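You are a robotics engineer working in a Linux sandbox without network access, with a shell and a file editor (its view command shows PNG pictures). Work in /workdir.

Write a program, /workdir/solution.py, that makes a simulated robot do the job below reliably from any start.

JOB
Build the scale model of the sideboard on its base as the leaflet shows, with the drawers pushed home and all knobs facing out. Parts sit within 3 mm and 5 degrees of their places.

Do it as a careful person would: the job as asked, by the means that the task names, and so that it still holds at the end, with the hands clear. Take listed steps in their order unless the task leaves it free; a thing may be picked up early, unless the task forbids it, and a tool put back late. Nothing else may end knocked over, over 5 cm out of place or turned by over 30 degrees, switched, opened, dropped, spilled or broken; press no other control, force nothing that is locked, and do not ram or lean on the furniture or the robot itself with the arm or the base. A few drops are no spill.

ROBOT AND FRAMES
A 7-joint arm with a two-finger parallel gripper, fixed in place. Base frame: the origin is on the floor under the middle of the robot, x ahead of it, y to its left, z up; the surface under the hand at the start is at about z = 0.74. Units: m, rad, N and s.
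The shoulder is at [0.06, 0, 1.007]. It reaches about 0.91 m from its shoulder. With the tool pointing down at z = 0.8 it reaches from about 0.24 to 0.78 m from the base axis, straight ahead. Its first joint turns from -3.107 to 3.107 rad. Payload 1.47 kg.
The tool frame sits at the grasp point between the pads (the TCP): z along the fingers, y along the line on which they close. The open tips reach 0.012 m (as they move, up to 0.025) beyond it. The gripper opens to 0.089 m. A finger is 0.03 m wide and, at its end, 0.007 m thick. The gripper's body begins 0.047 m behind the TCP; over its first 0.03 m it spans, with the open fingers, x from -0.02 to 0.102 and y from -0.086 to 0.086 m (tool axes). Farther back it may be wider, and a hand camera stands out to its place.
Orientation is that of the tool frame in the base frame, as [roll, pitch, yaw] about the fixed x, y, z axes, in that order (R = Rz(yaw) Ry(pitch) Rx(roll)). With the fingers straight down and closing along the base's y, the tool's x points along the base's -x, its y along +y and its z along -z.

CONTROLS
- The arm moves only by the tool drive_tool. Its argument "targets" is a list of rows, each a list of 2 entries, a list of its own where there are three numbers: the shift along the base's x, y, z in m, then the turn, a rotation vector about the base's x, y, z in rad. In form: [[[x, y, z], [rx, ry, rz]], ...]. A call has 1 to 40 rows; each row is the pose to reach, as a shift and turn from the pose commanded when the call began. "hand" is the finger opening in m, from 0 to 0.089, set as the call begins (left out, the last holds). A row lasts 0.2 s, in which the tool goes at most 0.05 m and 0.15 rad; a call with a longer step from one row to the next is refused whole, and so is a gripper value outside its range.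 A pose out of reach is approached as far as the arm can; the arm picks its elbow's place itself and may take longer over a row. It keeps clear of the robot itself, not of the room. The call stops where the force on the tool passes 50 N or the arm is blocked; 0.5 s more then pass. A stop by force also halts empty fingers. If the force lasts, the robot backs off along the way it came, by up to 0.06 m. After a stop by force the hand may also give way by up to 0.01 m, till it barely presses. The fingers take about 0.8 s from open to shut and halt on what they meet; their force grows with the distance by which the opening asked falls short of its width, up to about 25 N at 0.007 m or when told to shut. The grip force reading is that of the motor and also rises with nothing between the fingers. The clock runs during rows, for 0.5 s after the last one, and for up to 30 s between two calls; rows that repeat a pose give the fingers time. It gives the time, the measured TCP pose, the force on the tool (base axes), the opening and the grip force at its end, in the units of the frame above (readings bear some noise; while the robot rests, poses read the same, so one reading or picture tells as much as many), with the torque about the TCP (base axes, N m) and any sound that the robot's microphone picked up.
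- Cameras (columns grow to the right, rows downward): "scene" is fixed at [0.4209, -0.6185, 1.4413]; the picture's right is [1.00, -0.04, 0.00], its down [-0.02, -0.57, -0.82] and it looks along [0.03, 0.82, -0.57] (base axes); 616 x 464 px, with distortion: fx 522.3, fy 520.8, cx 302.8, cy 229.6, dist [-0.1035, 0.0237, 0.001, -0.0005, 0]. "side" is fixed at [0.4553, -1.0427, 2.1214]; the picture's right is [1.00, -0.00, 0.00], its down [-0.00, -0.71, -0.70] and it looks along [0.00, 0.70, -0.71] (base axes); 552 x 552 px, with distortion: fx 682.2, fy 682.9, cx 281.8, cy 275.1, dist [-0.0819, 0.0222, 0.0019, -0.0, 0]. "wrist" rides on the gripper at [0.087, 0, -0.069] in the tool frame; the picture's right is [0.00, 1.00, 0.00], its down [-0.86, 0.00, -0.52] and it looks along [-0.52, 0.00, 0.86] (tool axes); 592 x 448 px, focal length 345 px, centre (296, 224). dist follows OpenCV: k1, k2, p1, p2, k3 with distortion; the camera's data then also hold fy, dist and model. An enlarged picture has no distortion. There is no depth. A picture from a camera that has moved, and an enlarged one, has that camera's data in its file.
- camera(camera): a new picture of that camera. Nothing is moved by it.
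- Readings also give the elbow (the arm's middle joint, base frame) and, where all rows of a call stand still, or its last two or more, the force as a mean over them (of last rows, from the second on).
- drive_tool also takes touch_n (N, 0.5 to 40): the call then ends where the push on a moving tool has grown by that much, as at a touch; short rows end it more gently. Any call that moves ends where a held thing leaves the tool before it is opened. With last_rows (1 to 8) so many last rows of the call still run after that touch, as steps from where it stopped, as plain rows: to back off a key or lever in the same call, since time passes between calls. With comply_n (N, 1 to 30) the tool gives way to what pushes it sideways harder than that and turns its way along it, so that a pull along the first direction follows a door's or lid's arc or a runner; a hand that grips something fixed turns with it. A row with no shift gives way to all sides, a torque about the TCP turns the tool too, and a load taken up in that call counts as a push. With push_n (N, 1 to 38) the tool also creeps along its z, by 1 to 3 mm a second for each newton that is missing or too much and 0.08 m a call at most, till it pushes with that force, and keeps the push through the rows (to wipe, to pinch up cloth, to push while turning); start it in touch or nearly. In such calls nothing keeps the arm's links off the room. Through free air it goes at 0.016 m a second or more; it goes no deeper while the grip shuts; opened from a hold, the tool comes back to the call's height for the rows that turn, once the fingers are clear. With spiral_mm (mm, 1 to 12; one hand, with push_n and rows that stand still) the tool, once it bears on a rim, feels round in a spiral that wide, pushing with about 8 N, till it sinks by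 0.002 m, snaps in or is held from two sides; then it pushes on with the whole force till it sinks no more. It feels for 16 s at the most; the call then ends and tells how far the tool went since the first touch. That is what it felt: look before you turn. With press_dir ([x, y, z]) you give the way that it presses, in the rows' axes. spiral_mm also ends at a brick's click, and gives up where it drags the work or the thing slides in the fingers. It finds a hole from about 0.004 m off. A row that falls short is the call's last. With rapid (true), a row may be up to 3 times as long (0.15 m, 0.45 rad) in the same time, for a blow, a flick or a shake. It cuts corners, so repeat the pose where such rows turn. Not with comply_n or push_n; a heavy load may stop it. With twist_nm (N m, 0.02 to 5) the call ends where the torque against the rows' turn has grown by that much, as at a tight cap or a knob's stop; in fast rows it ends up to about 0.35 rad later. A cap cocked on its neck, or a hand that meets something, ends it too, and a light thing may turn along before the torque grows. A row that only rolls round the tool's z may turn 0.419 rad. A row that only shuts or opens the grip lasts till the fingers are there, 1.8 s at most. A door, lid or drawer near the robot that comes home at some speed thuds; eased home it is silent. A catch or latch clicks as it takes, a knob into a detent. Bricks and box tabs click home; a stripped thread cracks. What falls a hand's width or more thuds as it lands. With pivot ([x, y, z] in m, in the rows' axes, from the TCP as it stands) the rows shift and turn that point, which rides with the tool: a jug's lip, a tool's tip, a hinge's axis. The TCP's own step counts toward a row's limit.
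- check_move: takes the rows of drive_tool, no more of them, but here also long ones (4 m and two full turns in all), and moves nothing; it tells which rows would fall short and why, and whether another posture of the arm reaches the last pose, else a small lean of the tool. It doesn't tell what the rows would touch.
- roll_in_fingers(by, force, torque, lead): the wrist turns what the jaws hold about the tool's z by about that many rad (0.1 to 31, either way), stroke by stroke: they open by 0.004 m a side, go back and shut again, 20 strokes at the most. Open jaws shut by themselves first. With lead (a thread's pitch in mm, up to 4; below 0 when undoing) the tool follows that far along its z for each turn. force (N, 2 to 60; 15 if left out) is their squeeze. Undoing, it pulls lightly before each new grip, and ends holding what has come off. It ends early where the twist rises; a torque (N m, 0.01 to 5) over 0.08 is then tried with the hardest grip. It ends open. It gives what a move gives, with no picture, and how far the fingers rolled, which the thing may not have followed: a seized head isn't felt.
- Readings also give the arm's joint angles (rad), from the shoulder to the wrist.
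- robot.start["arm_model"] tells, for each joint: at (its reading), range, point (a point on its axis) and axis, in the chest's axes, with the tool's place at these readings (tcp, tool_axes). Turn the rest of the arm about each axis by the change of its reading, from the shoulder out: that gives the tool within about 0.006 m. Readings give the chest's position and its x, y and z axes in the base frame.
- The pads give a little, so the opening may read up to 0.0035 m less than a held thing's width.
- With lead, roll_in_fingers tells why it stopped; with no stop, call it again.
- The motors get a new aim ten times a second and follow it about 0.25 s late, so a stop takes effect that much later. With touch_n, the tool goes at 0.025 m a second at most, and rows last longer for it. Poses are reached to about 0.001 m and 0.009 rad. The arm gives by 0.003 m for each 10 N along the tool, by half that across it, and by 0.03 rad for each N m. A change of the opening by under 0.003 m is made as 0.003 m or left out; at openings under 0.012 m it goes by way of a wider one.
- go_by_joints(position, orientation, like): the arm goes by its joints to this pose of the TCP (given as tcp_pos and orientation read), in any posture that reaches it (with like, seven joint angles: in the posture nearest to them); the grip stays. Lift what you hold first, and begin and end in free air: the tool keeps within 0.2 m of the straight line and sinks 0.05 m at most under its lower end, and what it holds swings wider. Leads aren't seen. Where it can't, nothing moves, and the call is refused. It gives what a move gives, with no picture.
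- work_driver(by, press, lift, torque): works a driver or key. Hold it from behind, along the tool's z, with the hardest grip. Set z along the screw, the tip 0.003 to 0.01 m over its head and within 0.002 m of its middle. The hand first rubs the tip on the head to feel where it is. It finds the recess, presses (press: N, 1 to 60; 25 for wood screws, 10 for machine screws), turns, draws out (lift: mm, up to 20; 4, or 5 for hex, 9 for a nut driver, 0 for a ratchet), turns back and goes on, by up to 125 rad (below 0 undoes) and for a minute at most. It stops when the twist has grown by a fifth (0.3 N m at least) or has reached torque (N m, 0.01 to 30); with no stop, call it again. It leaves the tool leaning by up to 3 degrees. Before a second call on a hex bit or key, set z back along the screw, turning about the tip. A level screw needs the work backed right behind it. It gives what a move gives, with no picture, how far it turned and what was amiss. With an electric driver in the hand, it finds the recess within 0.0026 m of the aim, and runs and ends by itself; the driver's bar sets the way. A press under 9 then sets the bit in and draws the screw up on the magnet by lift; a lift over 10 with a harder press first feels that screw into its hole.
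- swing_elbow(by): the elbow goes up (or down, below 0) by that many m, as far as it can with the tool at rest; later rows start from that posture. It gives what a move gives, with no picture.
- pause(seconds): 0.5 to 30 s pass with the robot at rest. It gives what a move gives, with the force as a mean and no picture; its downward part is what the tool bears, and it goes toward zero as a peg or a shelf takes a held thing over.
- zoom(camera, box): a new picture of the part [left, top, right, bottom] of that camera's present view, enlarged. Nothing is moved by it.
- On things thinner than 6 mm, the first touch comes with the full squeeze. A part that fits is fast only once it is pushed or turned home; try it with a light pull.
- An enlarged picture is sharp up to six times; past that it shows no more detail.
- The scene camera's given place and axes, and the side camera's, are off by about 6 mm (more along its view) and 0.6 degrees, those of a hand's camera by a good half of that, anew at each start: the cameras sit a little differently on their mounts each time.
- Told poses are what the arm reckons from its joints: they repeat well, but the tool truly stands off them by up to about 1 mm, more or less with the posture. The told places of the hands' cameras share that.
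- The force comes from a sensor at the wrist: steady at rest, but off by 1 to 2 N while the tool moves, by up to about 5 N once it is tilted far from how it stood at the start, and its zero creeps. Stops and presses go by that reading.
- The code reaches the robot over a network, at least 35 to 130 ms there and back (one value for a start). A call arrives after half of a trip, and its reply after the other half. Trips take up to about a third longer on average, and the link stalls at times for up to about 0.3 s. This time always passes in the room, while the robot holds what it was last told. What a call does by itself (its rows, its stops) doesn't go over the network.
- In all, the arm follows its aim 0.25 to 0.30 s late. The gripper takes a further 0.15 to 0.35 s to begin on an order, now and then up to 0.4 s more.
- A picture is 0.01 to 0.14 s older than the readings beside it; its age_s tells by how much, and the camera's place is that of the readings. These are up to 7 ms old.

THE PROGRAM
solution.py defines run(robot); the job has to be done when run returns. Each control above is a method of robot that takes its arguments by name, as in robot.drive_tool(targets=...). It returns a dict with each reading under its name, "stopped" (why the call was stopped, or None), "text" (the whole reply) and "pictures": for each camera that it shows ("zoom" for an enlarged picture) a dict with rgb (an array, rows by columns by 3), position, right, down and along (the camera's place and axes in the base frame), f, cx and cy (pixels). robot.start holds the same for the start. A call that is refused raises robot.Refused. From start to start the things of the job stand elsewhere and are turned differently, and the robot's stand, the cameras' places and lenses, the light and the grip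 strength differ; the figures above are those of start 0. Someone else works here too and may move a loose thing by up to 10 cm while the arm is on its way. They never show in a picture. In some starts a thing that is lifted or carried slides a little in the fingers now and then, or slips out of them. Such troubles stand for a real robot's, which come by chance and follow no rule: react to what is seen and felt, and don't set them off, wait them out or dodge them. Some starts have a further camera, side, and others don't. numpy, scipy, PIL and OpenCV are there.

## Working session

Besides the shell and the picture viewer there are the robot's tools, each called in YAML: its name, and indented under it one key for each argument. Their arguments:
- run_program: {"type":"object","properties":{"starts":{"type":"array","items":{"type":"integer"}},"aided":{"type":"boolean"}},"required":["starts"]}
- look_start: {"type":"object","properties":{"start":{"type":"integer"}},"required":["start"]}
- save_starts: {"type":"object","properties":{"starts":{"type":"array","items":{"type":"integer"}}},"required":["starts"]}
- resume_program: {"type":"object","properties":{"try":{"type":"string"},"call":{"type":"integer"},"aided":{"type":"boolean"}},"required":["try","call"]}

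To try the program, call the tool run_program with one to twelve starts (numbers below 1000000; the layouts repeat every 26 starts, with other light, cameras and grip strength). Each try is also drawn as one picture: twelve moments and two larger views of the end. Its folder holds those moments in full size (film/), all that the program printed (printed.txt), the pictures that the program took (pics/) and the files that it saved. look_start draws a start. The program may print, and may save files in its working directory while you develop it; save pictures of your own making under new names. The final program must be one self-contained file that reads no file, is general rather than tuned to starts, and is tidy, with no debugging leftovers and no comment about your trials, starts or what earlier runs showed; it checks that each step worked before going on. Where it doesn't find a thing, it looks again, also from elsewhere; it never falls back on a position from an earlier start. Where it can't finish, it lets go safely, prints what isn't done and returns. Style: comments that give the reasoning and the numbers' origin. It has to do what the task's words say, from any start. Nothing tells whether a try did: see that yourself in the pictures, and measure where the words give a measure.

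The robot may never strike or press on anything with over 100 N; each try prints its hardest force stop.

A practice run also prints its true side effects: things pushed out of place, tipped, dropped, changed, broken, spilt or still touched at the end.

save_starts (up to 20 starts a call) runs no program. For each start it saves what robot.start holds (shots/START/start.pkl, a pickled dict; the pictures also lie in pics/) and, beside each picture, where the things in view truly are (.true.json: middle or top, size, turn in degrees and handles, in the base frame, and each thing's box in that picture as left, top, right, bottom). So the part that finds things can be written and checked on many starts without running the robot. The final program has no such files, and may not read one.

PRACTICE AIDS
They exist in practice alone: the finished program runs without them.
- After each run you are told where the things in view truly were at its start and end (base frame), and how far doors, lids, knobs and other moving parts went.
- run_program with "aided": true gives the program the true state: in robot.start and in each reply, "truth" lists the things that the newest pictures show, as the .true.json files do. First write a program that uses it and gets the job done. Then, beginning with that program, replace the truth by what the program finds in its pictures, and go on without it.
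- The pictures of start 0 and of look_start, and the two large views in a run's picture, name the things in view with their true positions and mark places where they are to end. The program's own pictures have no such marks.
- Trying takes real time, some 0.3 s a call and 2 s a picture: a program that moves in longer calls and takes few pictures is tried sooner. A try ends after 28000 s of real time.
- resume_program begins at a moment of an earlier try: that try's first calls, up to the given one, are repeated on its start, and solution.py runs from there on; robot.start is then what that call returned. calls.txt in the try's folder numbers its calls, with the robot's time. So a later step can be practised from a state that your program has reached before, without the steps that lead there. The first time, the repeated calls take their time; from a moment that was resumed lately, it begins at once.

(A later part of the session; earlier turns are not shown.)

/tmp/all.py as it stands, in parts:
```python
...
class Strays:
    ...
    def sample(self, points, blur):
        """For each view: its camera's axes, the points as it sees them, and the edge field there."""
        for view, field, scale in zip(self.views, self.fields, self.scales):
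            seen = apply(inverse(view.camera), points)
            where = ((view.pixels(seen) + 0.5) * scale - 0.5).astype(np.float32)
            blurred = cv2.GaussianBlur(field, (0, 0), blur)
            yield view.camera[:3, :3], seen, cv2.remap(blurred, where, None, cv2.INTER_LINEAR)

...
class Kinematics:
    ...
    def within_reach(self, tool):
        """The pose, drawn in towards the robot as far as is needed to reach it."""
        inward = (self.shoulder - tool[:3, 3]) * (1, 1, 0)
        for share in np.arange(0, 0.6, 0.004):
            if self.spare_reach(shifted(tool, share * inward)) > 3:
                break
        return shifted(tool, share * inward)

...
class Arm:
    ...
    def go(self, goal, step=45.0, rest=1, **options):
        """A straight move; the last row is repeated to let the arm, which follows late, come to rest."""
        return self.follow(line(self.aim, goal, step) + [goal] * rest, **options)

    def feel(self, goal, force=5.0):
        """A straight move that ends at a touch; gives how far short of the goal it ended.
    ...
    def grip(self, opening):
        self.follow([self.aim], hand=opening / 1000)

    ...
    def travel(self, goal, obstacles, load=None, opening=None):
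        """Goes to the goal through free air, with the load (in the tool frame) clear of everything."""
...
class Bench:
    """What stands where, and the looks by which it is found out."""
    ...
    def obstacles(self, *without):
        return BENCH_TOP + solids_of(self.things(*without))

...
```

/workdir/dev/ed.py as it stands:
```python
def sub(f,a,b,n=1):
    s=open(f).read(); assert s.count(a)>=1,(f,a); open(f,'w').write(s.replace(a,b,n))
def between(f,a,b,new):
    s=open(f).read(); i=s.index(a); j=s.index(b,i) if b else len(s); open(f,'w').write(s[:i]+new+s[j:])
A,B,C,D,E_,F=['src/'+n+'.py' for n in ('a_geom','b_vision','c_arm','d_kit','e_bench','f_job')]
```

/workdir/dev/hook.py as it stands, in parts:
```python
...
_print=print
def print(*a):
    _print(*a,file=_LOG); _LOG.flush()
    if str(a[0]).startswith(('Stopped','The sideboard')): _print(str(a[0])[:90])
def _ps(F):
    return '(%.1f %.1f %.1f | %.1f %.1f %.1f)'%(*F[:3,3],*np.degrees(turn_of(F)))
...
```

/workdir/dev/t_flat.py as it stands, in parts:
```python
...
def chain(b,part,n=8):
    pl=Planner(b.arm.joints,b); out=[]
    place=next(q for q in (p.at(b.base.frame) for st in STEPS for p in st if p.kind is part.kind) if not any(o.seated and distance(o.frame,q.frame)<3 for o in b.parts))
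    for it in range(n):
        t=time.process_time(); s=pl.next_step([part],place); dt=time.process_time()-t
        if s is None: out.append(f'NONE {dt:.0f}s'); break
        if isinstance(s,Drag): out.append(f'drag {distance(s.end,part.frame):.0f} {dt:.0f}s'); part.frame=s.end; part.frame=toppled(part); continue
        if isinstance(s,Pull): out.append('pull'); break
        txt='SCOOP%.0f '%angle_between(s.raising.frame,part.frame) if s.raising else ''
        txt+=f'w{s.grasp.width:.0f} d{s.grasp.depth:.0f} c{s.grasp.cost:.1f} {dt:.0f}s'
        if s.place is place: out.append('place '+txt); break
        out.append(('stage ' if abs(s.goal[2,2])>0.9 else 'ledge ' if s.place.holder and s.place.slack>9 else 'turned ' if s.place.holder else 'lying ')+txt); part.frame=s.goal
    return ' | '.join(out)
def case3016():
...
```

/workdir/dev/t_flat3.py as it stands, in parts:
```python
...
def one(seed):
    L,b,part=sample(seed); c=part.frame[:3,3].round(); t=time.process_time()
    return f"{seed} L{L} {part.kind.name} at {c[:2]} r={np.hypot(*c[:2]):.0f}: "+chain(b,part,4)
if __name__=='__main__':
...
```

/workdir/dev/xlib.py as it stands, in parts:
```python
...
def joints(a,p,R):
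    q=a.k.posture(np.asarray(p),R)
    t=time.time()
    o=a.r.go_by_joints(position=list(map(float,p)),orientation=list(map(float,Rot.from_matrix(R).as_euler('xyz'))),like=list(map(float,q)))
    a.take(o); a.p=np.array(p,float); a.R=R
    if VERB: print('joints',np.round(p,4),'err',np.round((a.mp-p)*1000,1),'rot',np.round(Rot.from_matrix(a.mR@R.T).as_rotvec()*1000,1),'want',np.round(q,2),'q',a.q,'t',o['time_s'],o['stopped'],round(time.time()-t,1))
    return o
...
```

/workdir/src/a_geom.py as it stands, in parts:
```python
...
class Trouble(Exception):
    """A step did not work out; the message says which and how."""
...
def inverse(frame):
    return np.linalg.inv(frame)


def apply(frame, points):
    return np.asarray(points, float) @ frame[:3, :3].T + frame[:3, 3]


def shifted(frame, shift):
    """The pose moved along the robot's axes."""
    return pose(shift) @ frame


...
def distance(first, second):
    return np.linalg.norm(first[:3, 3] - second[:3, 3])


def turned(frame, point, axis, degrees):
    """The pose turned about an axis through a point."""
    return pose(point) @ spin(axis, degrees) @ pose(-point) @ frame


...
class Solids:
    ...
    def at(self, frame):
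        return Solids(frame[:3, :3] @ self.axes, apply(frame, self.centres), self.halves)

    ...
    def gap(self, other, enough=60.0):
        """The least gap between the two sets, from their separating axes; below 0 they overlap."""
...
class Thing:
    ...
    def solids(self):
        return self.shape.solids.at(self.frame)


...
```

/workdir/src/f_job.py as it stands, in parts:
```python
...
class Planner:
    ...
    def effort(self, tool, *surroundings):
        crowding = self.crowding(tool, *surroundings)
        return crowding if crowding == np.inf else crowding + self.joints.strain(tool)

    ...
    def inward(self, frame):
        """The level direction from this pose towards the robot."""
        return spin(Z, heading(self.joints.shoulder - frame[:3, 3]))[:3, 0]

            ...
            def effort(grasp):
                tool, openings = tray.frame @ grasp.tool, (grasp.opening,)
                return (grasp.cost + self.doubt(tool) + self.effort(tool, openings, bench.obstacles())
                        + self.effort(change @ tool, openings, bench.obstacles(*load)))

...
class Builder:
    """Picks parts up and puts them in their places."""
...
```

```bash
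cd /workdir && cat > /tmp/e.py <<'EOF'
from dev.ed import *
sub('dev/t_flat.py','''        txt='SCOOP''','''        if s.part is not part: out.append(f'clear {s.part.kind.name} {distance(s.goal,s.part.frame):.0f} {dt:.0f}s'); s.part.frame=s.goal; continue
        txt='SCOOP''')
sub('dev/t_flat3.py','chain(b,part,4)','chain(b,part,7)')
EOF
PYTHONPATH=. python3 /tmp/e.py; dev/py -m dev.t_flat | tail -1;  timeout 560 dev/py -m dev.t_flat3 11,14,21,22,25,27,30,35,36,37,38,42,48,56
```

```text
drag 120 9s | drag 45 13s | ledge w89 d3 c4.0 7s | place SCOOP48 w4 d16 c0.0 0s
23
11 L11 wide backboard at [ 506. -571.] r=763: drag 65 4s | drag 120 7s | ledge w89 d3 c4.0 2s | place SCOOP35 w4 d16 c0.0 0s
14 L14 wide backboard at [754. 250.] r=794: clear drawer 851 6s | drag 45 7s | drag 30 9s | ledge w89 d3 c4.0 4s | place SCOOP48 w4 d16 c0.0 0s
21 L23 wide backboard at [780. 430.] r=891: clear drawer 333 6s | NONE 8s
22 L24 door at [ 436. -213.] r=485: clear drawer 216 8s | place w8 d7 c3.5 0s
25 L2 narrow backboard at [832.  25.] r=832: clear drawer 541 11s | drag 65 15s | ledge w68 d3 c3.0 5s | place SCOOP48 w4 d16 c0.0 0s
27 L4 wide backboard at [810. 100.] r=816: clear drawer 605 8s | drag 120 9s | ledge w89 d3 c4.0 3s | place SCOOP35 w4 d16 c0.4 0s
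30 L7 wide backboard at [733. 131.] r=745: drag 30 5s | ledge w89 d3 c4.0 3s | place SCOOP35 w4 d16 c0.0 0s
35 L12 wide backboard at [797. 248.] r=835: NONE 7s
36 L13 narrow backboard at [655. 129.] r=668: clear drawer 871 7s | NONE 9s
37 L14 wide backboard at [799. 221.] r=829: clear drawer 851 9s | drag 65 10s | ledge w89 d3 c4.0 4s | place SCOOP48 w4 d16 c0.0 0s
38 L16 wide backboard at [ 563. -351.] r=663: clear drawer 499 4s | drag 30 6s | ledge w89 d3 c4.0 3s | place SCOOP35 w4 d16 c0.0 0s
42 L21 wide backboard at [745. 168.] r=764: drag 30 7s | drag 90 8s | drag 90 8s | ledge w89 d3 c4.0 4s | place SCOOP48 w4 d16 c0.0 0s
48 L2 wide backboard at [821. 101.] r=827: clear drawer 371 9s | drag 65 12s | drag 120 13s | ledge w89 d3 c4.0 5s | place SCOOP48 w4 d16 c0.0 0s
56 L10 narrow backboard at [580. 274.] r=641: NONE 5s
```

```bash
cd /workdir && ls -t dev/*.py | head -30; for f in $(ls -t dev/*.py | grep -v -E "t_|hook|ed.py|lib|rec|state" | head -3); do echo "== $f"; cat $f; done
```

```text
dev/t_flat3.py
dev/t_flat.py
dev/t_flat4.py
dev/t_flat2.py
dev/t_tmp.py
dev/t_shelf4.py
dev/exp6.py
dev/exp5.py
dev/dbg.py
dev/t_shelf3.py
dev/t_stock.py
dev/t_knob.py
dev/t_stock3.py
dev/t_stock2.py
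dev/t_review2.py
dev/t_far2.py
dev/t_far.py
dev/exp.py
dev/t_shelf2.py
dev/t_shelf.py
dev/state_blob.py
dev/m.py
dev/names.py
dev/abort.py
dev/why.py
dev/t_top.py
dev/slips.py
dev/aside.py
dev/cfg.py
dev/t_plan2.py
== dev/exp6.py
# ---- dev: lets the far shelves fall beside their rail, and stops after the shelves
_RNG=[None]; _DROPPED=set(); _put=Builder.put; _fill3=Builder.fill
def _put2(self,place,goal):
    arm,part,bench=self.arm,self.part,self.bench
    if _RNG[0] is None: _RNG[0]=np.random.default_rng(int(abs(1000*bench.base.frame[0,3])))
    rng=_RNG[0]; tray=next(h for h in bench.holders if h.kind is TRAY)
    if id(part) not in _DROPPED and _sys._getframe(1).f_code.co_name=='carry_out' and 'shelf' in part.kind.name:
        _DROPPED.add(id(part))
        out=-self.planner.inward(tray.frame); y=tray.frame[:3,1]*np.sign(tray.frame[:3,1]@out)
        if (part.frame-tray.frame)[:3,3]@y>0:
            dy=rng.choice([-1,-1,1])*rng.uniform(18,40); dx=rng.normal(0,6)
            arm.go(arm.joints.within_reach(shifted(arm.aim,dy*y+dx*tray.frame[:3,0]-8*Z)))
            print('DROP',part.kind.name,round(dx),round(dy),_ps(inverse(tray.frame)@arm.at@self.held))
            arm.grip(min(89,arm.opening+14))
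            raise Trouble('dropped')
    _put(self,place,goal)
Builder.put=_put2
def _fill4(self,place):
    _fill3(self,place)
    if not any('shelf' in p.kind.name and not p.seated for p in self.bench.parts): raise _R[0].Refused('enough')
Builder.fill=_fill4
_trace(Builder,'pull',lambda s,t,g,sh:'PULL %s'%sh.round())
_fa=Bench.find_again
def _fa2(self,part,spot):
    _fa(self,part,spot); tray=next(h for h in self.holders if h.kind is TRAY); print('FOUND',part.kind.name,_ps(part.kind.nearest(inverse(tray.frame)@part.frame,UPRIGHT)))
Bench.find_again=_fa2
== dev/exp5.py
# ---- dev: shelves experiment: pull the tray, then cycle grasps
def _exp(b):
    arm,bench,P=b.arm,b.bench,b.planner; far=Place(DOOR,pose((0,0,0)),-Z,10); ims=[]
    def say(*a): _print(*a); print('SAY',*a)
    tray=next(h for h in bench.holders if h.kind is TRAY)
    rad=lambda p:np.linalg.norm((p.frame[:3,3]-arm.joints.shoulder)[:2])
    def cycle(part,roll,pitch,width,depth,n):
        res=''
        for _ in range(n):
            obs=bench.obstacles(part)
            def ok(g):
                r=np.degrees(np.arcsin(abs(g.tool[2,1]))); p=np.degrees(np.arcsin(abs(g.tool[2,0])))
                return g.width==width and abs(r-roll*np.cos(np.radians(pitch)))<0.8 and abs(p-pitch)<2 and abs(g.point[0])<1 and abs(g.depth-depth)<3.9
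            gs=[g for g in _GR[part.kind] if ok(g)]
            ef=[P.effort(part.frame@g.tool,(g.width,g.opening),obs) for g in gs]
            if not gs or min(ef)==np.inf: res+='-'; break
            g=gs[int(np.argmin(ef))]
            try:
                b.come_over(Move(part,g,far,None,0)); b.pick(part,g,far); at=arm.aim
                arm.go(shifted(at,40*P.inward(at)+25*Z)); arm.go(at)
                b.put(b.origin,b.origin.frame); res+='o'
            except Trouble as t:
                res+='X'; say('   trouble',t); b.recover(part,None if 0 else far if not b.loaded() else None)
                say('   now',_ps(inverse(tray.frame)@part.frame))
                if abs(part.frame[2,2])<0.995 or abs(part.frame[2,3]-761)>2: return res
        return res
    _GR={}
    for kind in (WIDE_SHELF,NARROW_SHELF):
        hs=[Handle((0,0,3),Z,Y,56,(d,),0,{-r,r}) for r,d in ((7,9),(10,8))]
        _GR[kind]=kind.grasps+Kind('x',kind.shape,kind.size,(X,Y,Z),hs).grasps
    wide=sorted((p for p in bench.parts if p.kind is WIDE_SHELF),key=rad); narrow=sorted((p for p in bench.parts if p.kind is NARROW_SHELF),key=rad)
    for part,args in ((narrow[1],(0,30,61,4.7,3)),(narrow[0],(7,0,56,12.4,3)),(wide[0],(4,45,56,12,3)),(wide[0],(7,18,56,12.4,3)),(wide[1],(10,18,56,12.9,3))):
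        say(part.kind.name,args,cycle(part,*args))
    # move the near wide shelf out of the way, then pull
    place=Place(WIDE_SHELF,next(iter(bench.bare_spots((110,110),wide[0])))@resting(WIDE_SHELF.shape),-Z,8,(0,5),bare=True)
    s=P.direct([wide[0]],[place]); b.come_over(s); b.carry_out(s,far)
    place=STEPS[2][0].at(bench.base.frame); s=P.pull([wide[1]],[place])
    say('pull',s and s.shift.round())
    if s:
        before=tray.frame; b.pull(s.tray,s.grasp,s.shift); say('moved',_ps(tray.frame@inverse(before)),(tray.frame-before)[:3,3].round(1))
        f=wide[1].frame; s=P.direct([wide[1]],[place]); b.come_over(s); say('shelf off by',_ps(inverse(f)@wide[1].frame))
        say('after pull',cycle(wide[1],4,18,56,12,2),cycle(wide[1],4,8,56,12,2))
Builder.build=_exp
== dev/dbg.py
from dev.t_shelf3 import *
for c in (FAR[0],FAR[9],FAR[4],FAR[5],FAR[6]):
    kind,x,y=ORDER[1]; b,tray=world(c,ORDER[2:]); part=Part(kind,tray.frame@pose((x,y,21))); b.parts.append(part)
    pl=Planner(b.arm.joints,b); load=b.load_of(tray)
    place=[q for q in (p.at(b.base.frame) for p in STEPS[2] if p.kind is part.kind)][1]
    print('L',c[0],len(load))
    for length,turn in itertools.product((0,25,38,44),(0,-30,30)):
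        sh=length*apply(spin(Z,turn),pl.inward(tray.home)); ch=pose(sh)
        gaps=[round(solids_of(load).at(ch).gap(t.solids())) for t in b.fixtures+b.holders[1:]]
        with supposing({t:ch@t.frame for t in load}):
            m=pl.direct([part],[place])
            sp=max((b.arm.joints.spare_reach(part.frame@g.tool) for g in part.kind.grasps if g.cost<2))
        print('  ',length,turn,gaps,m and round(m.cost,1),round(sp))
```

```bash
cd /workdir && cat > dev/mk7.py <<'EOF'
from dev.t_flat3 import *
T=[]
b,part,c=case3016(); part.frame[:2,3]=(735,141); T.append((b.base.frame,part.kind.name,part.frame))
for seed in (11,14,25,27,30,38,42,22):
    L,b,part=sample(seed); T.append((b.base.frame,part.kind.name,part.frame))
src='''# ---- dev: lays a board flat at a hemmed-in pose
_T7=%r
_DONE7=[]; _put7=Builder.put
def _put8(self,place,goal):
    arm,part,bench=self.arm,self.part,self.bench
    base,name,flat=min(_T7,key=lambda t:distance(np.array(t[0]),bench.base.frame))
    if not _DONE7 and _sys._getframe(1).f_code.co_name=='carry_out' and part.kind.name==name:
        _DONE7.append(1)
        flat=bench.base.frame@inverse(np.array(base))@np.array(flat); obs=bench.obstacles(part); best=(np.inf,None)
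        for turn,back,lean in itertools.product(part.kind.alike,(0,5,10,20,30,45),(70,60,50,40)):
            f=shifted(flat@turn,back*self.planner.inward(flat)); foot=apply(f,(0,0,-44.5))
            g=shifted(turned(f,foot,np.cross(f[:3,2],Z),lean),1.5*Z); tool=g@inverse(self.held)
            if part.shape.solids.at(g).gap(obs)<-0.5: continue
            e=self.planner.effort(tool,(4,30),obs)+back/5+abs(lean-60)/20
            if e<best[0]: best=e,tool,g,back,lean
        if best[1] is None: print('DROP impossible'); _print('DROP impossible')
        else:
            tool=best[1]
            arm.travel(arm.joints.within_reach(shifted(tool,50*Z)),obs,part.shape.solids.at(self.held))
            arm.go(shifted(tool,8*Z)); arm.feel(shifted(tool,-3*Z),3.0)
            print('DROP',part.kind.name,_ps(flat),best[3:]); arm.grip(30.0)
            arm.go(arm.joints.within_reach(shifted(arm.aim,-30*arm.aim[:3,2])))
            raise Trouble('dropped')
    _put7(self,place,goal)
Builder.put=_put8
_fa=Bench.find_again
def _fa2(self,part,spot):
    _fa(self,part,spot); print('FOUND',part.kind.name,_ps(part.frame))
Bench.find_again=_fa2
'''%[(a.round(3).tolist(),n,f.round(4).tolist()) for a,n,f in T]
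open('dev/exp7.py','w').write(src)
EOF
dev/py -m dev.mk7 && ./build.sh dev/hook.py dev/exp7.py && grep -n "def turned" -A6 src/a_geom.py
```

```text
74:def turned(frame, point, axis, degrees):
75-    """The pose turned about an axis through a point."""
76-    return pose(point) @ spin(axis, degrees) @ pose(-point) @ frame
77-
78-
79-def blend(start, goal, share):
80-    """The pose that lies a share of the way from start to goal."""
```

run_program:
  starts: [4004,4006,4008,4011,4015,4018,4020,4025]

```text
start 4004: the program ran to its end; ended at 1632 s after 903 calls; force stops 0; side effects: none; picture: runs/066_start4004/film.png
truly, at the start (base frame, m): model end middle [-0.001, 0.512, 0.8], turned -50.0 degrees; model divider middle [-0.03, 0.547, 0.8], turned -50.0 degrees; model divider middle [0.029, 0.476, 0.8], turned -50.0 degrees; model divider middle [0.089, 0.406, 0.8], turned -50.0 degrees; model end middle [0.059, 0.441, 0.8], turned 130.0 degrees; wide model shelf middle [0.105, 0.662, 0.761], turned -65.0 degrees; wide model backboard middle [0.622, 0.127, 0.793], turned -47.0 degrees; narrow model shelf middle [0.151, 0.563, 0.761], turned -65.0 degrees; narrow model backboard middle [0.566, 0.076, 0.793], turned -47.0 degrees; narrow model shelf middle [0.238, 0.603, 0.761], turned -65.0 degrees; narrow model backboard middle [0.594, 0.101, 0.793], turned -47.0 degrees; wide model shelf middle [0.192, 0.702, 0.761], turned -65.0 degrees; wide model backboard middle [0.65, 0.153, 0.793], turned -47.0 degrees; model drawer middle [0.705, -0.038, 0.76], turned -101.0 degrees; model drawer middle [0.824, 0.173, 0.76], turned 14.0 degrees; model drawer middle [0.609, 0.307, 0.76], turned 51.0 degrees
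truly, at the end (base frame, m): model end middle [0.292, 0.465, 0.817], turned -45.0 degrees; model divider middle [0.363, 0.394, 0.817], turned -45.0 degrees; model divider middle [0.414, 0.343, 0.817], turned -45.0 degrees; model divider middle [0.465, 0.292, 0.817], turned -45.0 degrees; model end middle [0.536, 0.222, 0.817], turned 135.0 degrees; wide model shelf middle [0.327, 0.43, 0.817], turned -45.0 degrees; wide model backboard middle [0.525, 0.281, 0.817], turned 135.0 degrees; narrow model shelf middle [0.389, 0.369, 0.817], turned -45.0 degrees; narrow model backboard middle [0.464, 0.343, 0.817], turned 135.0 degrees; narrow model shelf middle [0.44, 0.318, 0.817], turned -45.0 degrees; narrow model backboard middle [0.413, 0.394, 0.817], turned 135.0 degrees; wide model shelf middle [0.501, 0.256, 0.817], turned -45.0 degrees; wide model backboard middle [0.351, 0.455, 0.817], turned 135.0 degrees; model drawer middle [0.433, 0.312, 0.792], turned -45.0 degrees; model drawer middle [0.383, 0.363, 0.84], turned -45.0 degrees; model drawer middle [0.383, 0.363, 0.792], turned -45.0 degrees
The sideboard is built.
end t=1632 cpu=379

start 4006: the program ran to its end; ended at 1148 s after 694 calls; force stops 0; side effects: none; picture: runs/066_start4006/film.png
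truly, at the start (base frame, m): model end middle [0.07, 0.483, 0.8], turned -36.0 degrees; model divider middle [0.034, 0.51, 0.8], turned -36.0 degrees; model divider middle [0.108, 0.456, 0.8], turned -36.0 degrees; model divider middle [0.182, 0.401, 0.8], turned -36.0 degrees; model end middle [0.145, 0.428, 0.8], turned 144.0 degrees; wide model shelf middle [0.21, 0.569, 0.761], turned -36.0 degrees; wide model backboard middle [0.655, 0.113, 0.793], turned -45.0 degrees; narrow model shelf middle [0.298, 0.505, 0.761], turned -36.0 degrees; narrow model backboard middle [0.602, 0.06, 0.793], turned -45.0 degrees; narrow model shelf middle [0.355, 0.582, 0.761], turned -36.0 degrees; narrow model backboard middle [0.628, 0.087, 0.793], turned -45.0 degrees; wide model shelf middle [0.267, 0.647, 0.761], turned -36.0 degrees; wide model backboard middle [0.682, 0.14, 0.793], turned -45.0 degrees; model drawer middle [0.642, -0.103, 0.76], turned 52.0 degrees; model drawer middle [0.763, 0.189, 0.76], turned -164.0 degrees; model drawer middle [0.766, -0.031, 0.76], turned -100.0 degrees
truly, at the end (base frame, m): model end middle [0.328, 0.43, 0.817], turned -45.0 degrees; model divider middle [0.5, 0.257, 0.817], turned -45.0 degrees; model divider middle [0.449, 0.308, 0.817], turned -45.0 degrees; model divider middle [0.398, 0.359, 0.817], turned -45.0 degrees; model end middle [0.571, 0.186, 0.817], turned 135.0 degrees; wide model shelf middle [0.363, 0.395, 0.817], turned -45.0 degrees; wide model backboard middle [0.387, 0.42, 0.817], turned 135.0 degrees; narrow model shelf middle [0.475, 0.283, 0.817], turned 135.0 degrees; narrow model backboard middle [0.449, 0.358, 0.817], turned -45.0 degrees; narrow model shelf middle [0.424, 0.334, 0.817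], turned -45.0 degrees; narrow model backboard middle [0.5, 0.307, 0.817], turned -45.0 degrees; wide model shelf middle [0.537, 0.221, 0.817], turned -45.0 degrees; wide model backboard middle [0.561, 0.246, 0.817], turned -45.0 degrees; model drawer middle [0.418, 0.328, 0.792], turned -45.0 degrees; model drawer middle [0.418, 0.328, 0.84], turned -45.0 degrees; model drawer middle [0.469, 0.277, 0.792], turned -45.0 degrees
The sideboard is built.
end t=1148 cpu=204

start 4008: the program ran to its end; ended at 929 s after 631 calls; force stops 0; side effects: none; picture: runs/066_start4008/film.png
truly, at the start (base frame, m): model end middle [0.127, 0.43, 0.8], turned -40.0 degrees; model divider middle [0.092, 0.459, 0.8], turned -40.0 degrees; model divider middle [0.163, 0.4, 0.8], turned -40.0 degrees; model divider middle [0.233, 0.341, 0.8], turned -40.0 degrees; model end middle [0.198, 0.37, 0.8], turned 140.0 degrees; wide model shelf middle [0.263, 0.561, 0.761], turned -38.0 degrees; wide model backboard middle [0.723, 0.036, 0.793], turned -42.0 degrees; narrow model shelf middle [0.349, 0.494, 0.761], turned -38.0 degrees; narrow model backboard middle [0.672, -0.021, 0.793], turned -42.0 degrees; narrow model shelf middle [0.408, 0.57, 0.761], turned -38.0 degrees; narrow model backboard middle [0.698, 0.007, 0.793], turned -42.0 degrees; wide model shelf middle [0.323, 0.637, 0.761], turned -38.0 degrees; wide model backboard middle [0.748, 0.064, 0.793], turned -42.0 degrees; model drawer middle [0.845, -0.051, 0.76], turned 55.0 degrees; model drawer middle [0.713, -0.213, 0.76], turned -38.0 degrees; model drawer middle [0.755, 0.207, 0.76], turned 167.0 degrees
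truly, at the end (base frame, m): model end middle [0.399, 0.359, 0.817], turned -45.0 degrees; model divider middle [0.571, 0.186, 0.817], turned -45.0 degrees; model divider middle [0.52, 0.237, 0.817], turned -45.0 degrees; model divider middle [0.469, 0.288, 0.817], turned -45.0 degrees; model end middle [0.642, 0.115, 0.817], turned 135.0 degrees; wide model shelf middle [0.434, 0.324, 0.817], turned -45.0 degrees; wide model backboard middle [0.458, 0.349, 0.817], turned -45.0 degrees; narrow model shelf middle [0.495, 0.263, 0.817], turned -45.0 degrees; narrow model backboard middle [0.52, 0.287, 0.817], turned -45.0 degrees; narrow model shelf middle [0.546, 0.212, 0.817], turned -45.0 degrees; narrow model backboard middle [0.571, 0.236, 0.817], turned -45.0 degrees; wide model shelf middle [0.607, 0.15, 0.817], turned -45.0 degrees; wide model backboard middle [0.632, 0.175, 0.817], turned -45.0 degrees; model drawer middle [0.489, 0.257, 0.84], turned -45.0 degrees; model drawer middle [0.489, 0.256, 0.792], turned -45.0 degrees; model drawer middle [0.54, 0.206, 0.792], turned -45.0 degrees
DROP impossible
The sideboard is built.
end t=929 cpu=103

start 4011: the program ran to its end; ended at 1151 s after 762 calls; force stops 0; side effects: none; picture: runs/066_start4011/film.png
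truly, at the start (base frame, m): model end middle [0.121, 0.438, 0.8], turned -50.0 degrees; model divider middle [0.092, 0.473, 0.8], turned -50.0 degrees; model divider middle [0.151, 0.402, 0.8], turned -50.0 degrees; model divider middle [0.21, 0.332, 0.8], turned -50.0 degrees; model end middle [0.181, 0.367, 0.8], turned 130.0 degrees; wide model shelf middle [0.268, 0.524, 0.761], turned -22.0 degrees; wide model backboard middle [0.712, 0.015, 0.793], turned -41.0 degrees; narrow model shelf middle [0.369, 0.484, 0.761], turned -22.0 degrees; narrow model backboard middle [0.663, -0.042, 0.793], turned -41.0 degrees; narrow model shelf middle [0.405, 0.572, 0.761], turned -22.0 degrees; narrow model backboard middle [0.687, -0.013, 0.793], turned -41.0 degrees; wide model shelf middle [0.304, 0.613, 0.761], turned -22.0 degrees; wide model backboard middle [0.737, 0.044, 0.793], turned -41.0 degrees; model drawer middle [0.744, -0.22, 0.76], turned -116.0 degrees; model drawer middle [0.824, -0.09, 0.76], turned -50.0 degrees; model drawer middle [0.879, 0.041, 0.76], turned 85.0 degrees
truly, at the end (base frame, m): model end middle [0.399, 0.359, 0.817], turned -45.0 degrees; model divider middle [0.469, 0.288, 0.817], turned -45.0 degrees; model divider middle [0.52, 0.237, 0.817], turned -45.0 degrees; model divider middle [0.571, 0.186, 0.817], turned -45.0 degrees; model end middle [0.642, 0.116, 0.817], turned 135.0 degrees; wide model shelf middle [0.434, 0.324, 0.817], turned -45.0 degrees; wide model backboard middle [0.458, 0.349, 0.817], turned 135.0 degrees; narrow model shelf middle [0.495, 0.263, 0.817], turned -45.0 degrees; narrow model backboard middle [0.52, 0.287, 0.817], turned -45.0 degrees; narrow model shelf middle [0.546, 0.212,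 0.817], turned -45.0 degrees; narrow model backboard middle [0.57, 0.237, 0.817], turned -45.0 degrees; wide model shelf middle [0.607, 0.15, 0.817], turned -45.0 degrees; wide model backboard middle [0.632, 0.175, 0.817], turned -45.0 degrees; model drawer middle [0.489, 0.257, 0.792], turned -45.0 degrees; model drawer middle [0.54, 0.206, 0.792], turned -45.0 degrees; model drawer middle [0.489, 0.257, 0.84], turned -45.0 degrees
The sideboard is built.
end t=1151 cpu=175

start 4015: the program ran to its end; ended at 2310 s after 1120 calls; force stops 0; side effects: none; picture: runs/066_start4015/film.png
truly, at the start (base frame, m): model end middle [0.351, 0.313, 0.8], turned -96.0 degrees; model divider middle [0.356, 0.359, 0.8], turned -96.0 degrees; model divider middle [0.346, 0.267, 0.8], turned -96.0 degrees; model divider middle [0.337, 0.176, 0.8], turned -96.0 degrees; model end middle [0.342, 0.221, 0.8], turned 84.0 degrees; wide model shelf middle [0.492, 0.306, 0.761], turned -84.0 degrees; wide model backboard middle [0.446, -0.392, 0.793], turned -100.0 degrees; narrow model shelf middle [0.503, 0.197, 0.761], turned -84.0 degrees; narrow model backboard middle [0.371, -0.379, 0.793], turned -100.0 degrees; narrow model shelf middle [0.599, 0.207, 0.761], turned -84.0 degrees; narrow model backboard middle [0.409, -0.385, 0.793], turned -100.0 degrees; wide model shelf middle [0.588, 0.315, 0.761], turned -84.0 degrees; wide model backboard middle [0.483, -0.399, 0.793], turned -100.0 degrees; model drawer middle [0.586, -0.625, 0.76], turned -90.0 degrees; model drawer middle [0.411, -0.53, 0.76], turned 103.0 degrees; model drawer middle [0.645, -0.507, 0.76], turned -78.0 degrees
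truly, at the end (base frame, m): model end middle [0.486, 0.072, 0.817], turned -90.0 degrees; model divider middle [0.486, -0.028, 0.817], turned -90.0 degrees; model divider middle [0.486, -0.1, 0.817], turned -90.0 degrees; model divider middle [0.486, -0.172, 0.817], turned -90.0 degrees; model end middle [0.486, -0.272, 0.817], turned 90.0 degrees; wide model shelf middle [0.486, 0.023, 0.817], turned -90.0 degrees; wide model backboard middle [0.521, -0.223, 0.817], turned 90.0 degrees; narrow model shelf middle [0.486, -0.064, 0.817], turned -90.0 degrees; narrow model backboard middle [0.521, -0.064, 0.817], turned 90.0 degrees; narrow model shelf middle [0.486, -0.136, 0.817], turned -90.0 degrees; narrow model backboard middle [0.521, -0.136, 0.817], turned 90.0 degrees; wide model shelf middle [0.486, -0.223, 0.817], turned -90.0 degrees; wide model backboard middle [0.521, 0.023, 0.817], turned -90.0 degrees; model drawer middle [0.477, -0.136, 0.792], turned -90.0 degrees; model drawer middle [0.478, -0.064, 0.792], turned -90.0 degrees; model drawer middle [0.478, -0.064, 0.84], turned -90.0 degrees
The sideboard is built.
end t=2310 cpu=674

start 4018: the program ran to its end; ended at 1458 s after 851 calls; force stops 0; side effects: none; picture: runs/066_start4018/film.png
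truly, at the start (base frame, m): model end middle [0.094, 0.476, 0.8], turned -36.0 degrees; model divider middle [0.057, 0.503, 0.8], turned -36.0 degrees; model divider middle [0.131, 0.449, 0.8], turned -36.0 degrees; model divider middle [0.206, 0.395, 0.8], turned -36.0 degrees; model end middle [0.169, 0.421, 0.8], turned 144.0 degrees; wide model shelf middle [0.162, 0.613, 0.761], turned -48.0 degrees; wide model backboard middle [0.613, 0.09, 0.793], turned -37.0 degrees; narrow model shelf middle [0.235, 0.532, 0.761], turned -48.0 degrees; narrow model backboard middle [0.567, 0.029, 0.793], turned -37.0 degrees; narrow model shelf middle [0.306, 0.596, 0.761], turned -48.0 degrees; narrow model backboard middle [0.59, 0.059, 0.793], turned -37.0 degrees; wide model shelf middle [0.233, 0.677, 0.761], turned -48.0 degrees; wide model backboard middle [0.636, 0.12, 0.793], turned -37.0 degrees; model drawer middle [0.723, -0.145, 0.76], turned -176.0 degrees; model drawer middle [0.752, -0.016, 0.76], turned -37.0 degrees; model drawer middle [0.754, 0.142, 0.76], turned 120.0 degrees
truly, at the end (base frame, m): model end middle [0.328, 0.43, 0.817], turned -45.0 degrees; model divider middle [0.5, 0.257, 0.817], turned -45.0 degrees; model divider middle [0.449, 0.308, 0.817], turned -45.0 degrees; model divider middle [0.399, 0.359, 0.817], turned -45.0 degrees; model end middle [0.571, 0.186, 0.817], turned 135.0 degrees; wide model shelf middle [0.363, 0.395, 0.817], turned -45.0 degrees; wide model backboard middle [0.387, 0.42, 0.817], turned -45.0 degrees; narrow model shelf middle [0.424, 0.333, 0.817], turned -45.0 degrees; narrow model backboard middle [0.449, 0.358, 0.817], turned -45.0 degrees; narrow model shelf middle [0.475, 0.282, 0.817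], turned -45.0 degrees; narrow model backboard middle [0.5, 0.307, 0.817], turned -45.0 degrees; wide model shelf middle [0.536, 0.221, 0.817], turned -45.0 degrees; wide model backboard middle [0.561, 0.246, 0.817], turned -45.0 degrees; model drawer middle [0.418, 0.328, 0.792], turned -45.0 degrees; model drawer middle [0.469, 0.277, 0.792], turned -45.0 degrees; model drawer middle [0.418, 0.328, 0.84], turned -45.0 degrees
The sideboard is built.
end t=1458 cpu=298

start 4020: the program ran to its end; ended at 1600 s after 903 calls; force stops 0; side effects: none; picture: runs/066_start4020/film.png
truly, at the start (base frame, m): model end middle [0.334, 0.222, 0.8], turned -92.0 degrees; model divider middle [0.335, 0.268, 0.8], turned -92.0 degrees; model divider middle [0.332, 0.176, 0.8], turned -92.0 degrees; model divider middle [0.329, 0.084, 0.8], turned -92.0 degrees; model end middle [0.331, 0.129, 0.8], turned 88.0 degrees; wide model shelf middle [0.441, 0.277, 0.761], turned -84.0 degrees; wide model backboard middle [0.448, -0.451, 0.793], turned -76.0 degrees; narrow model shelf middle [0.453, 0.169, 0.761], turned -84.0 degrees; narrow model backboard middle [0.374, -0.47, 0.793], turned -76.0 degrees; narrow model shelf middle [0.548, 0.179, 0.761], turned -84.0 degrees; narrow model backboard middle [0.411, -0.461, 0.793], turned -76.0 degrees; wide model shelf middle [0.537, 0.288, 0.761], turned -84.0 degrees; wide model backboard middle [0.485, -0.442, 0.793], turned -76.0 degrees; model drawer middle [0.452, -0.693, 0.76], turned -38.0 degrees; model drawer middle [0.668, -0.543, 0.76], turned 175.0 degrees; model drawer middle [0.646, -0.429, 0.76], turned -27.0 degrees
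truly, at the end (base frame, m): model end middle [0.486, 0.022, 0.817], turned -90.0 degrees; model divider middle [0.486, -0.078, 0.817], turned -90.0 degrees; model divider middle [0.486, -0.15, 0.817], turned -90.0 degrees; model divider middle [0.486, -0.222, 0.817], turned -90.0 degrees; model end middle [0.486, -0.322, 0.817], turned 90.0 degrees; wide model shelf middle [0.486, -0.027, 0.817], turned -90.0 degrees; wide model backboard middle [0.521, -0.027, 0.817], turned -90.0 degrees; narrow model shelf middle [0.486, -0.114, 0.817], turned -90.0 degrees; narrow model backboard middle [0.521, -0.114, 0.817], turned -90.0 degrees; narrow model shelf middle [0.486, -0.186, 0.817], turned -90.0 degrees; narrow model backboard middle [0.521, -0.186, 0.817], turned -90.0 degrees; wide model shelf middle [0.486, -0.273, 0.817], turned -90.0 degrees; wide model backboard middle [0.521, -0.273, 0.817], turned -90.0 degrees; model drawer middle [0.477, -0.186, 0.792], turned -90.0 degrees; model drawer middle [0.477, -0.114, 0.84], turned -90.0 degrees; model drawer middle [0.478, -0.114, 0.792], turned -90.0 degrees
The sideboard is built.
end t=1600 cpu=367

start 4025: the program ran to its end; ended at 1064 s after 681 calls; force stops 0; side effects: none; picture: runs/066_start4025/film.png
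truly, at the start (base frame, m): model end middle [0.153, 0.49, 0.8], turned -43.0 degrees; model divider middle [0.12, 0.521, 0.8], turned -43.0 degrees; model divider middle [0.187, 0.458, 0.8], turned -43.0 degrees; model divider middle [0.254, 0.395, 0.8], turned -43.0 degrees; model end middle [0.221, 0.426, 0.8], turned 137.0 degrees; wide model shelf middle [0.313, 0.58, 0.761], turned -20.0 degrees; wide model backboard middle [0.712, 0.036, 0.793], turned -50.0 degrees; narrow model shelf middle [0.416, 0.543, 0.761], turned -20.0 degrees; narrow model backboard middle [0.654, -0.013, 0.793], turned -50.0 degrees; narrow model shelf middle [0.448, 0.633, 0.761], turned -20.0 degrees; narrow model backboard middle [0.683, 0.012, 0.793], turned -50.0 degrees; wide model shelf middle [0.345, 0.67, 0.761], turned -20.0 degrees; wide model backboard middle [0.741, 0.061, 0.793], turned -50.0 degrees; model drawer middle [0.89, -0.083, 0.76], turned -172.0 degrees; model drawer middle [0.889, 0.111, 0.76], turned -177.0 degrees; model drawer middle [0.758, -0.167, 0.76], turned 81.0 degrees
truly, at the end (base frame, m): model end middle [0.434, 0.394, 0.817], turned -45.0 degrees; model divider middle [0.606, 0.222, 0.817], turned -45.0 degrees; model divider middle [0.556, 0.273, 0.817], turned -45.0 degrees; model divider middle [0.505, 0.323, 0.817], turned -45.0 degrees; model end middle [0.677, 0.151, 0.817], turned 135.0 degrees; wide model shelf middle [0.468, 0.359, 0.817], turned -45.0 degrees; wide model backboard middle [0.667, 0.211, 0.817], turned 135.0 degrees; narrow model shelf middle [0.53, 0.298, 0.817], turned -45.0 degrees; narrow model backboard middle [0.606, 0.272, 0.817], turned 135.0 degrees; narrow model shelf middle [0.581, 0.247, 0.817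], turned -45.0 degrees; narrow model backboard middle [0.555, 0.323, 0.817], turned 135.0 degrees; wide model shelf middle [0.643, 0.186, 0.817], turned -45.0 degrees; wide model backboard middle [0.493, 0.384, 0.817], turned 135.0 degrees; model drawer middle [0.575, 0.241, 0.792], turned -45.0 degrees; model drawer middle [0.525, 0.292, 0.84], turned -45.0 degrees; model drawer middle [0.525, 0.292, 0.792], turned -45.0 degrees
DROP impossible
The sideboard is built.
end t=1064 cpu=148
```

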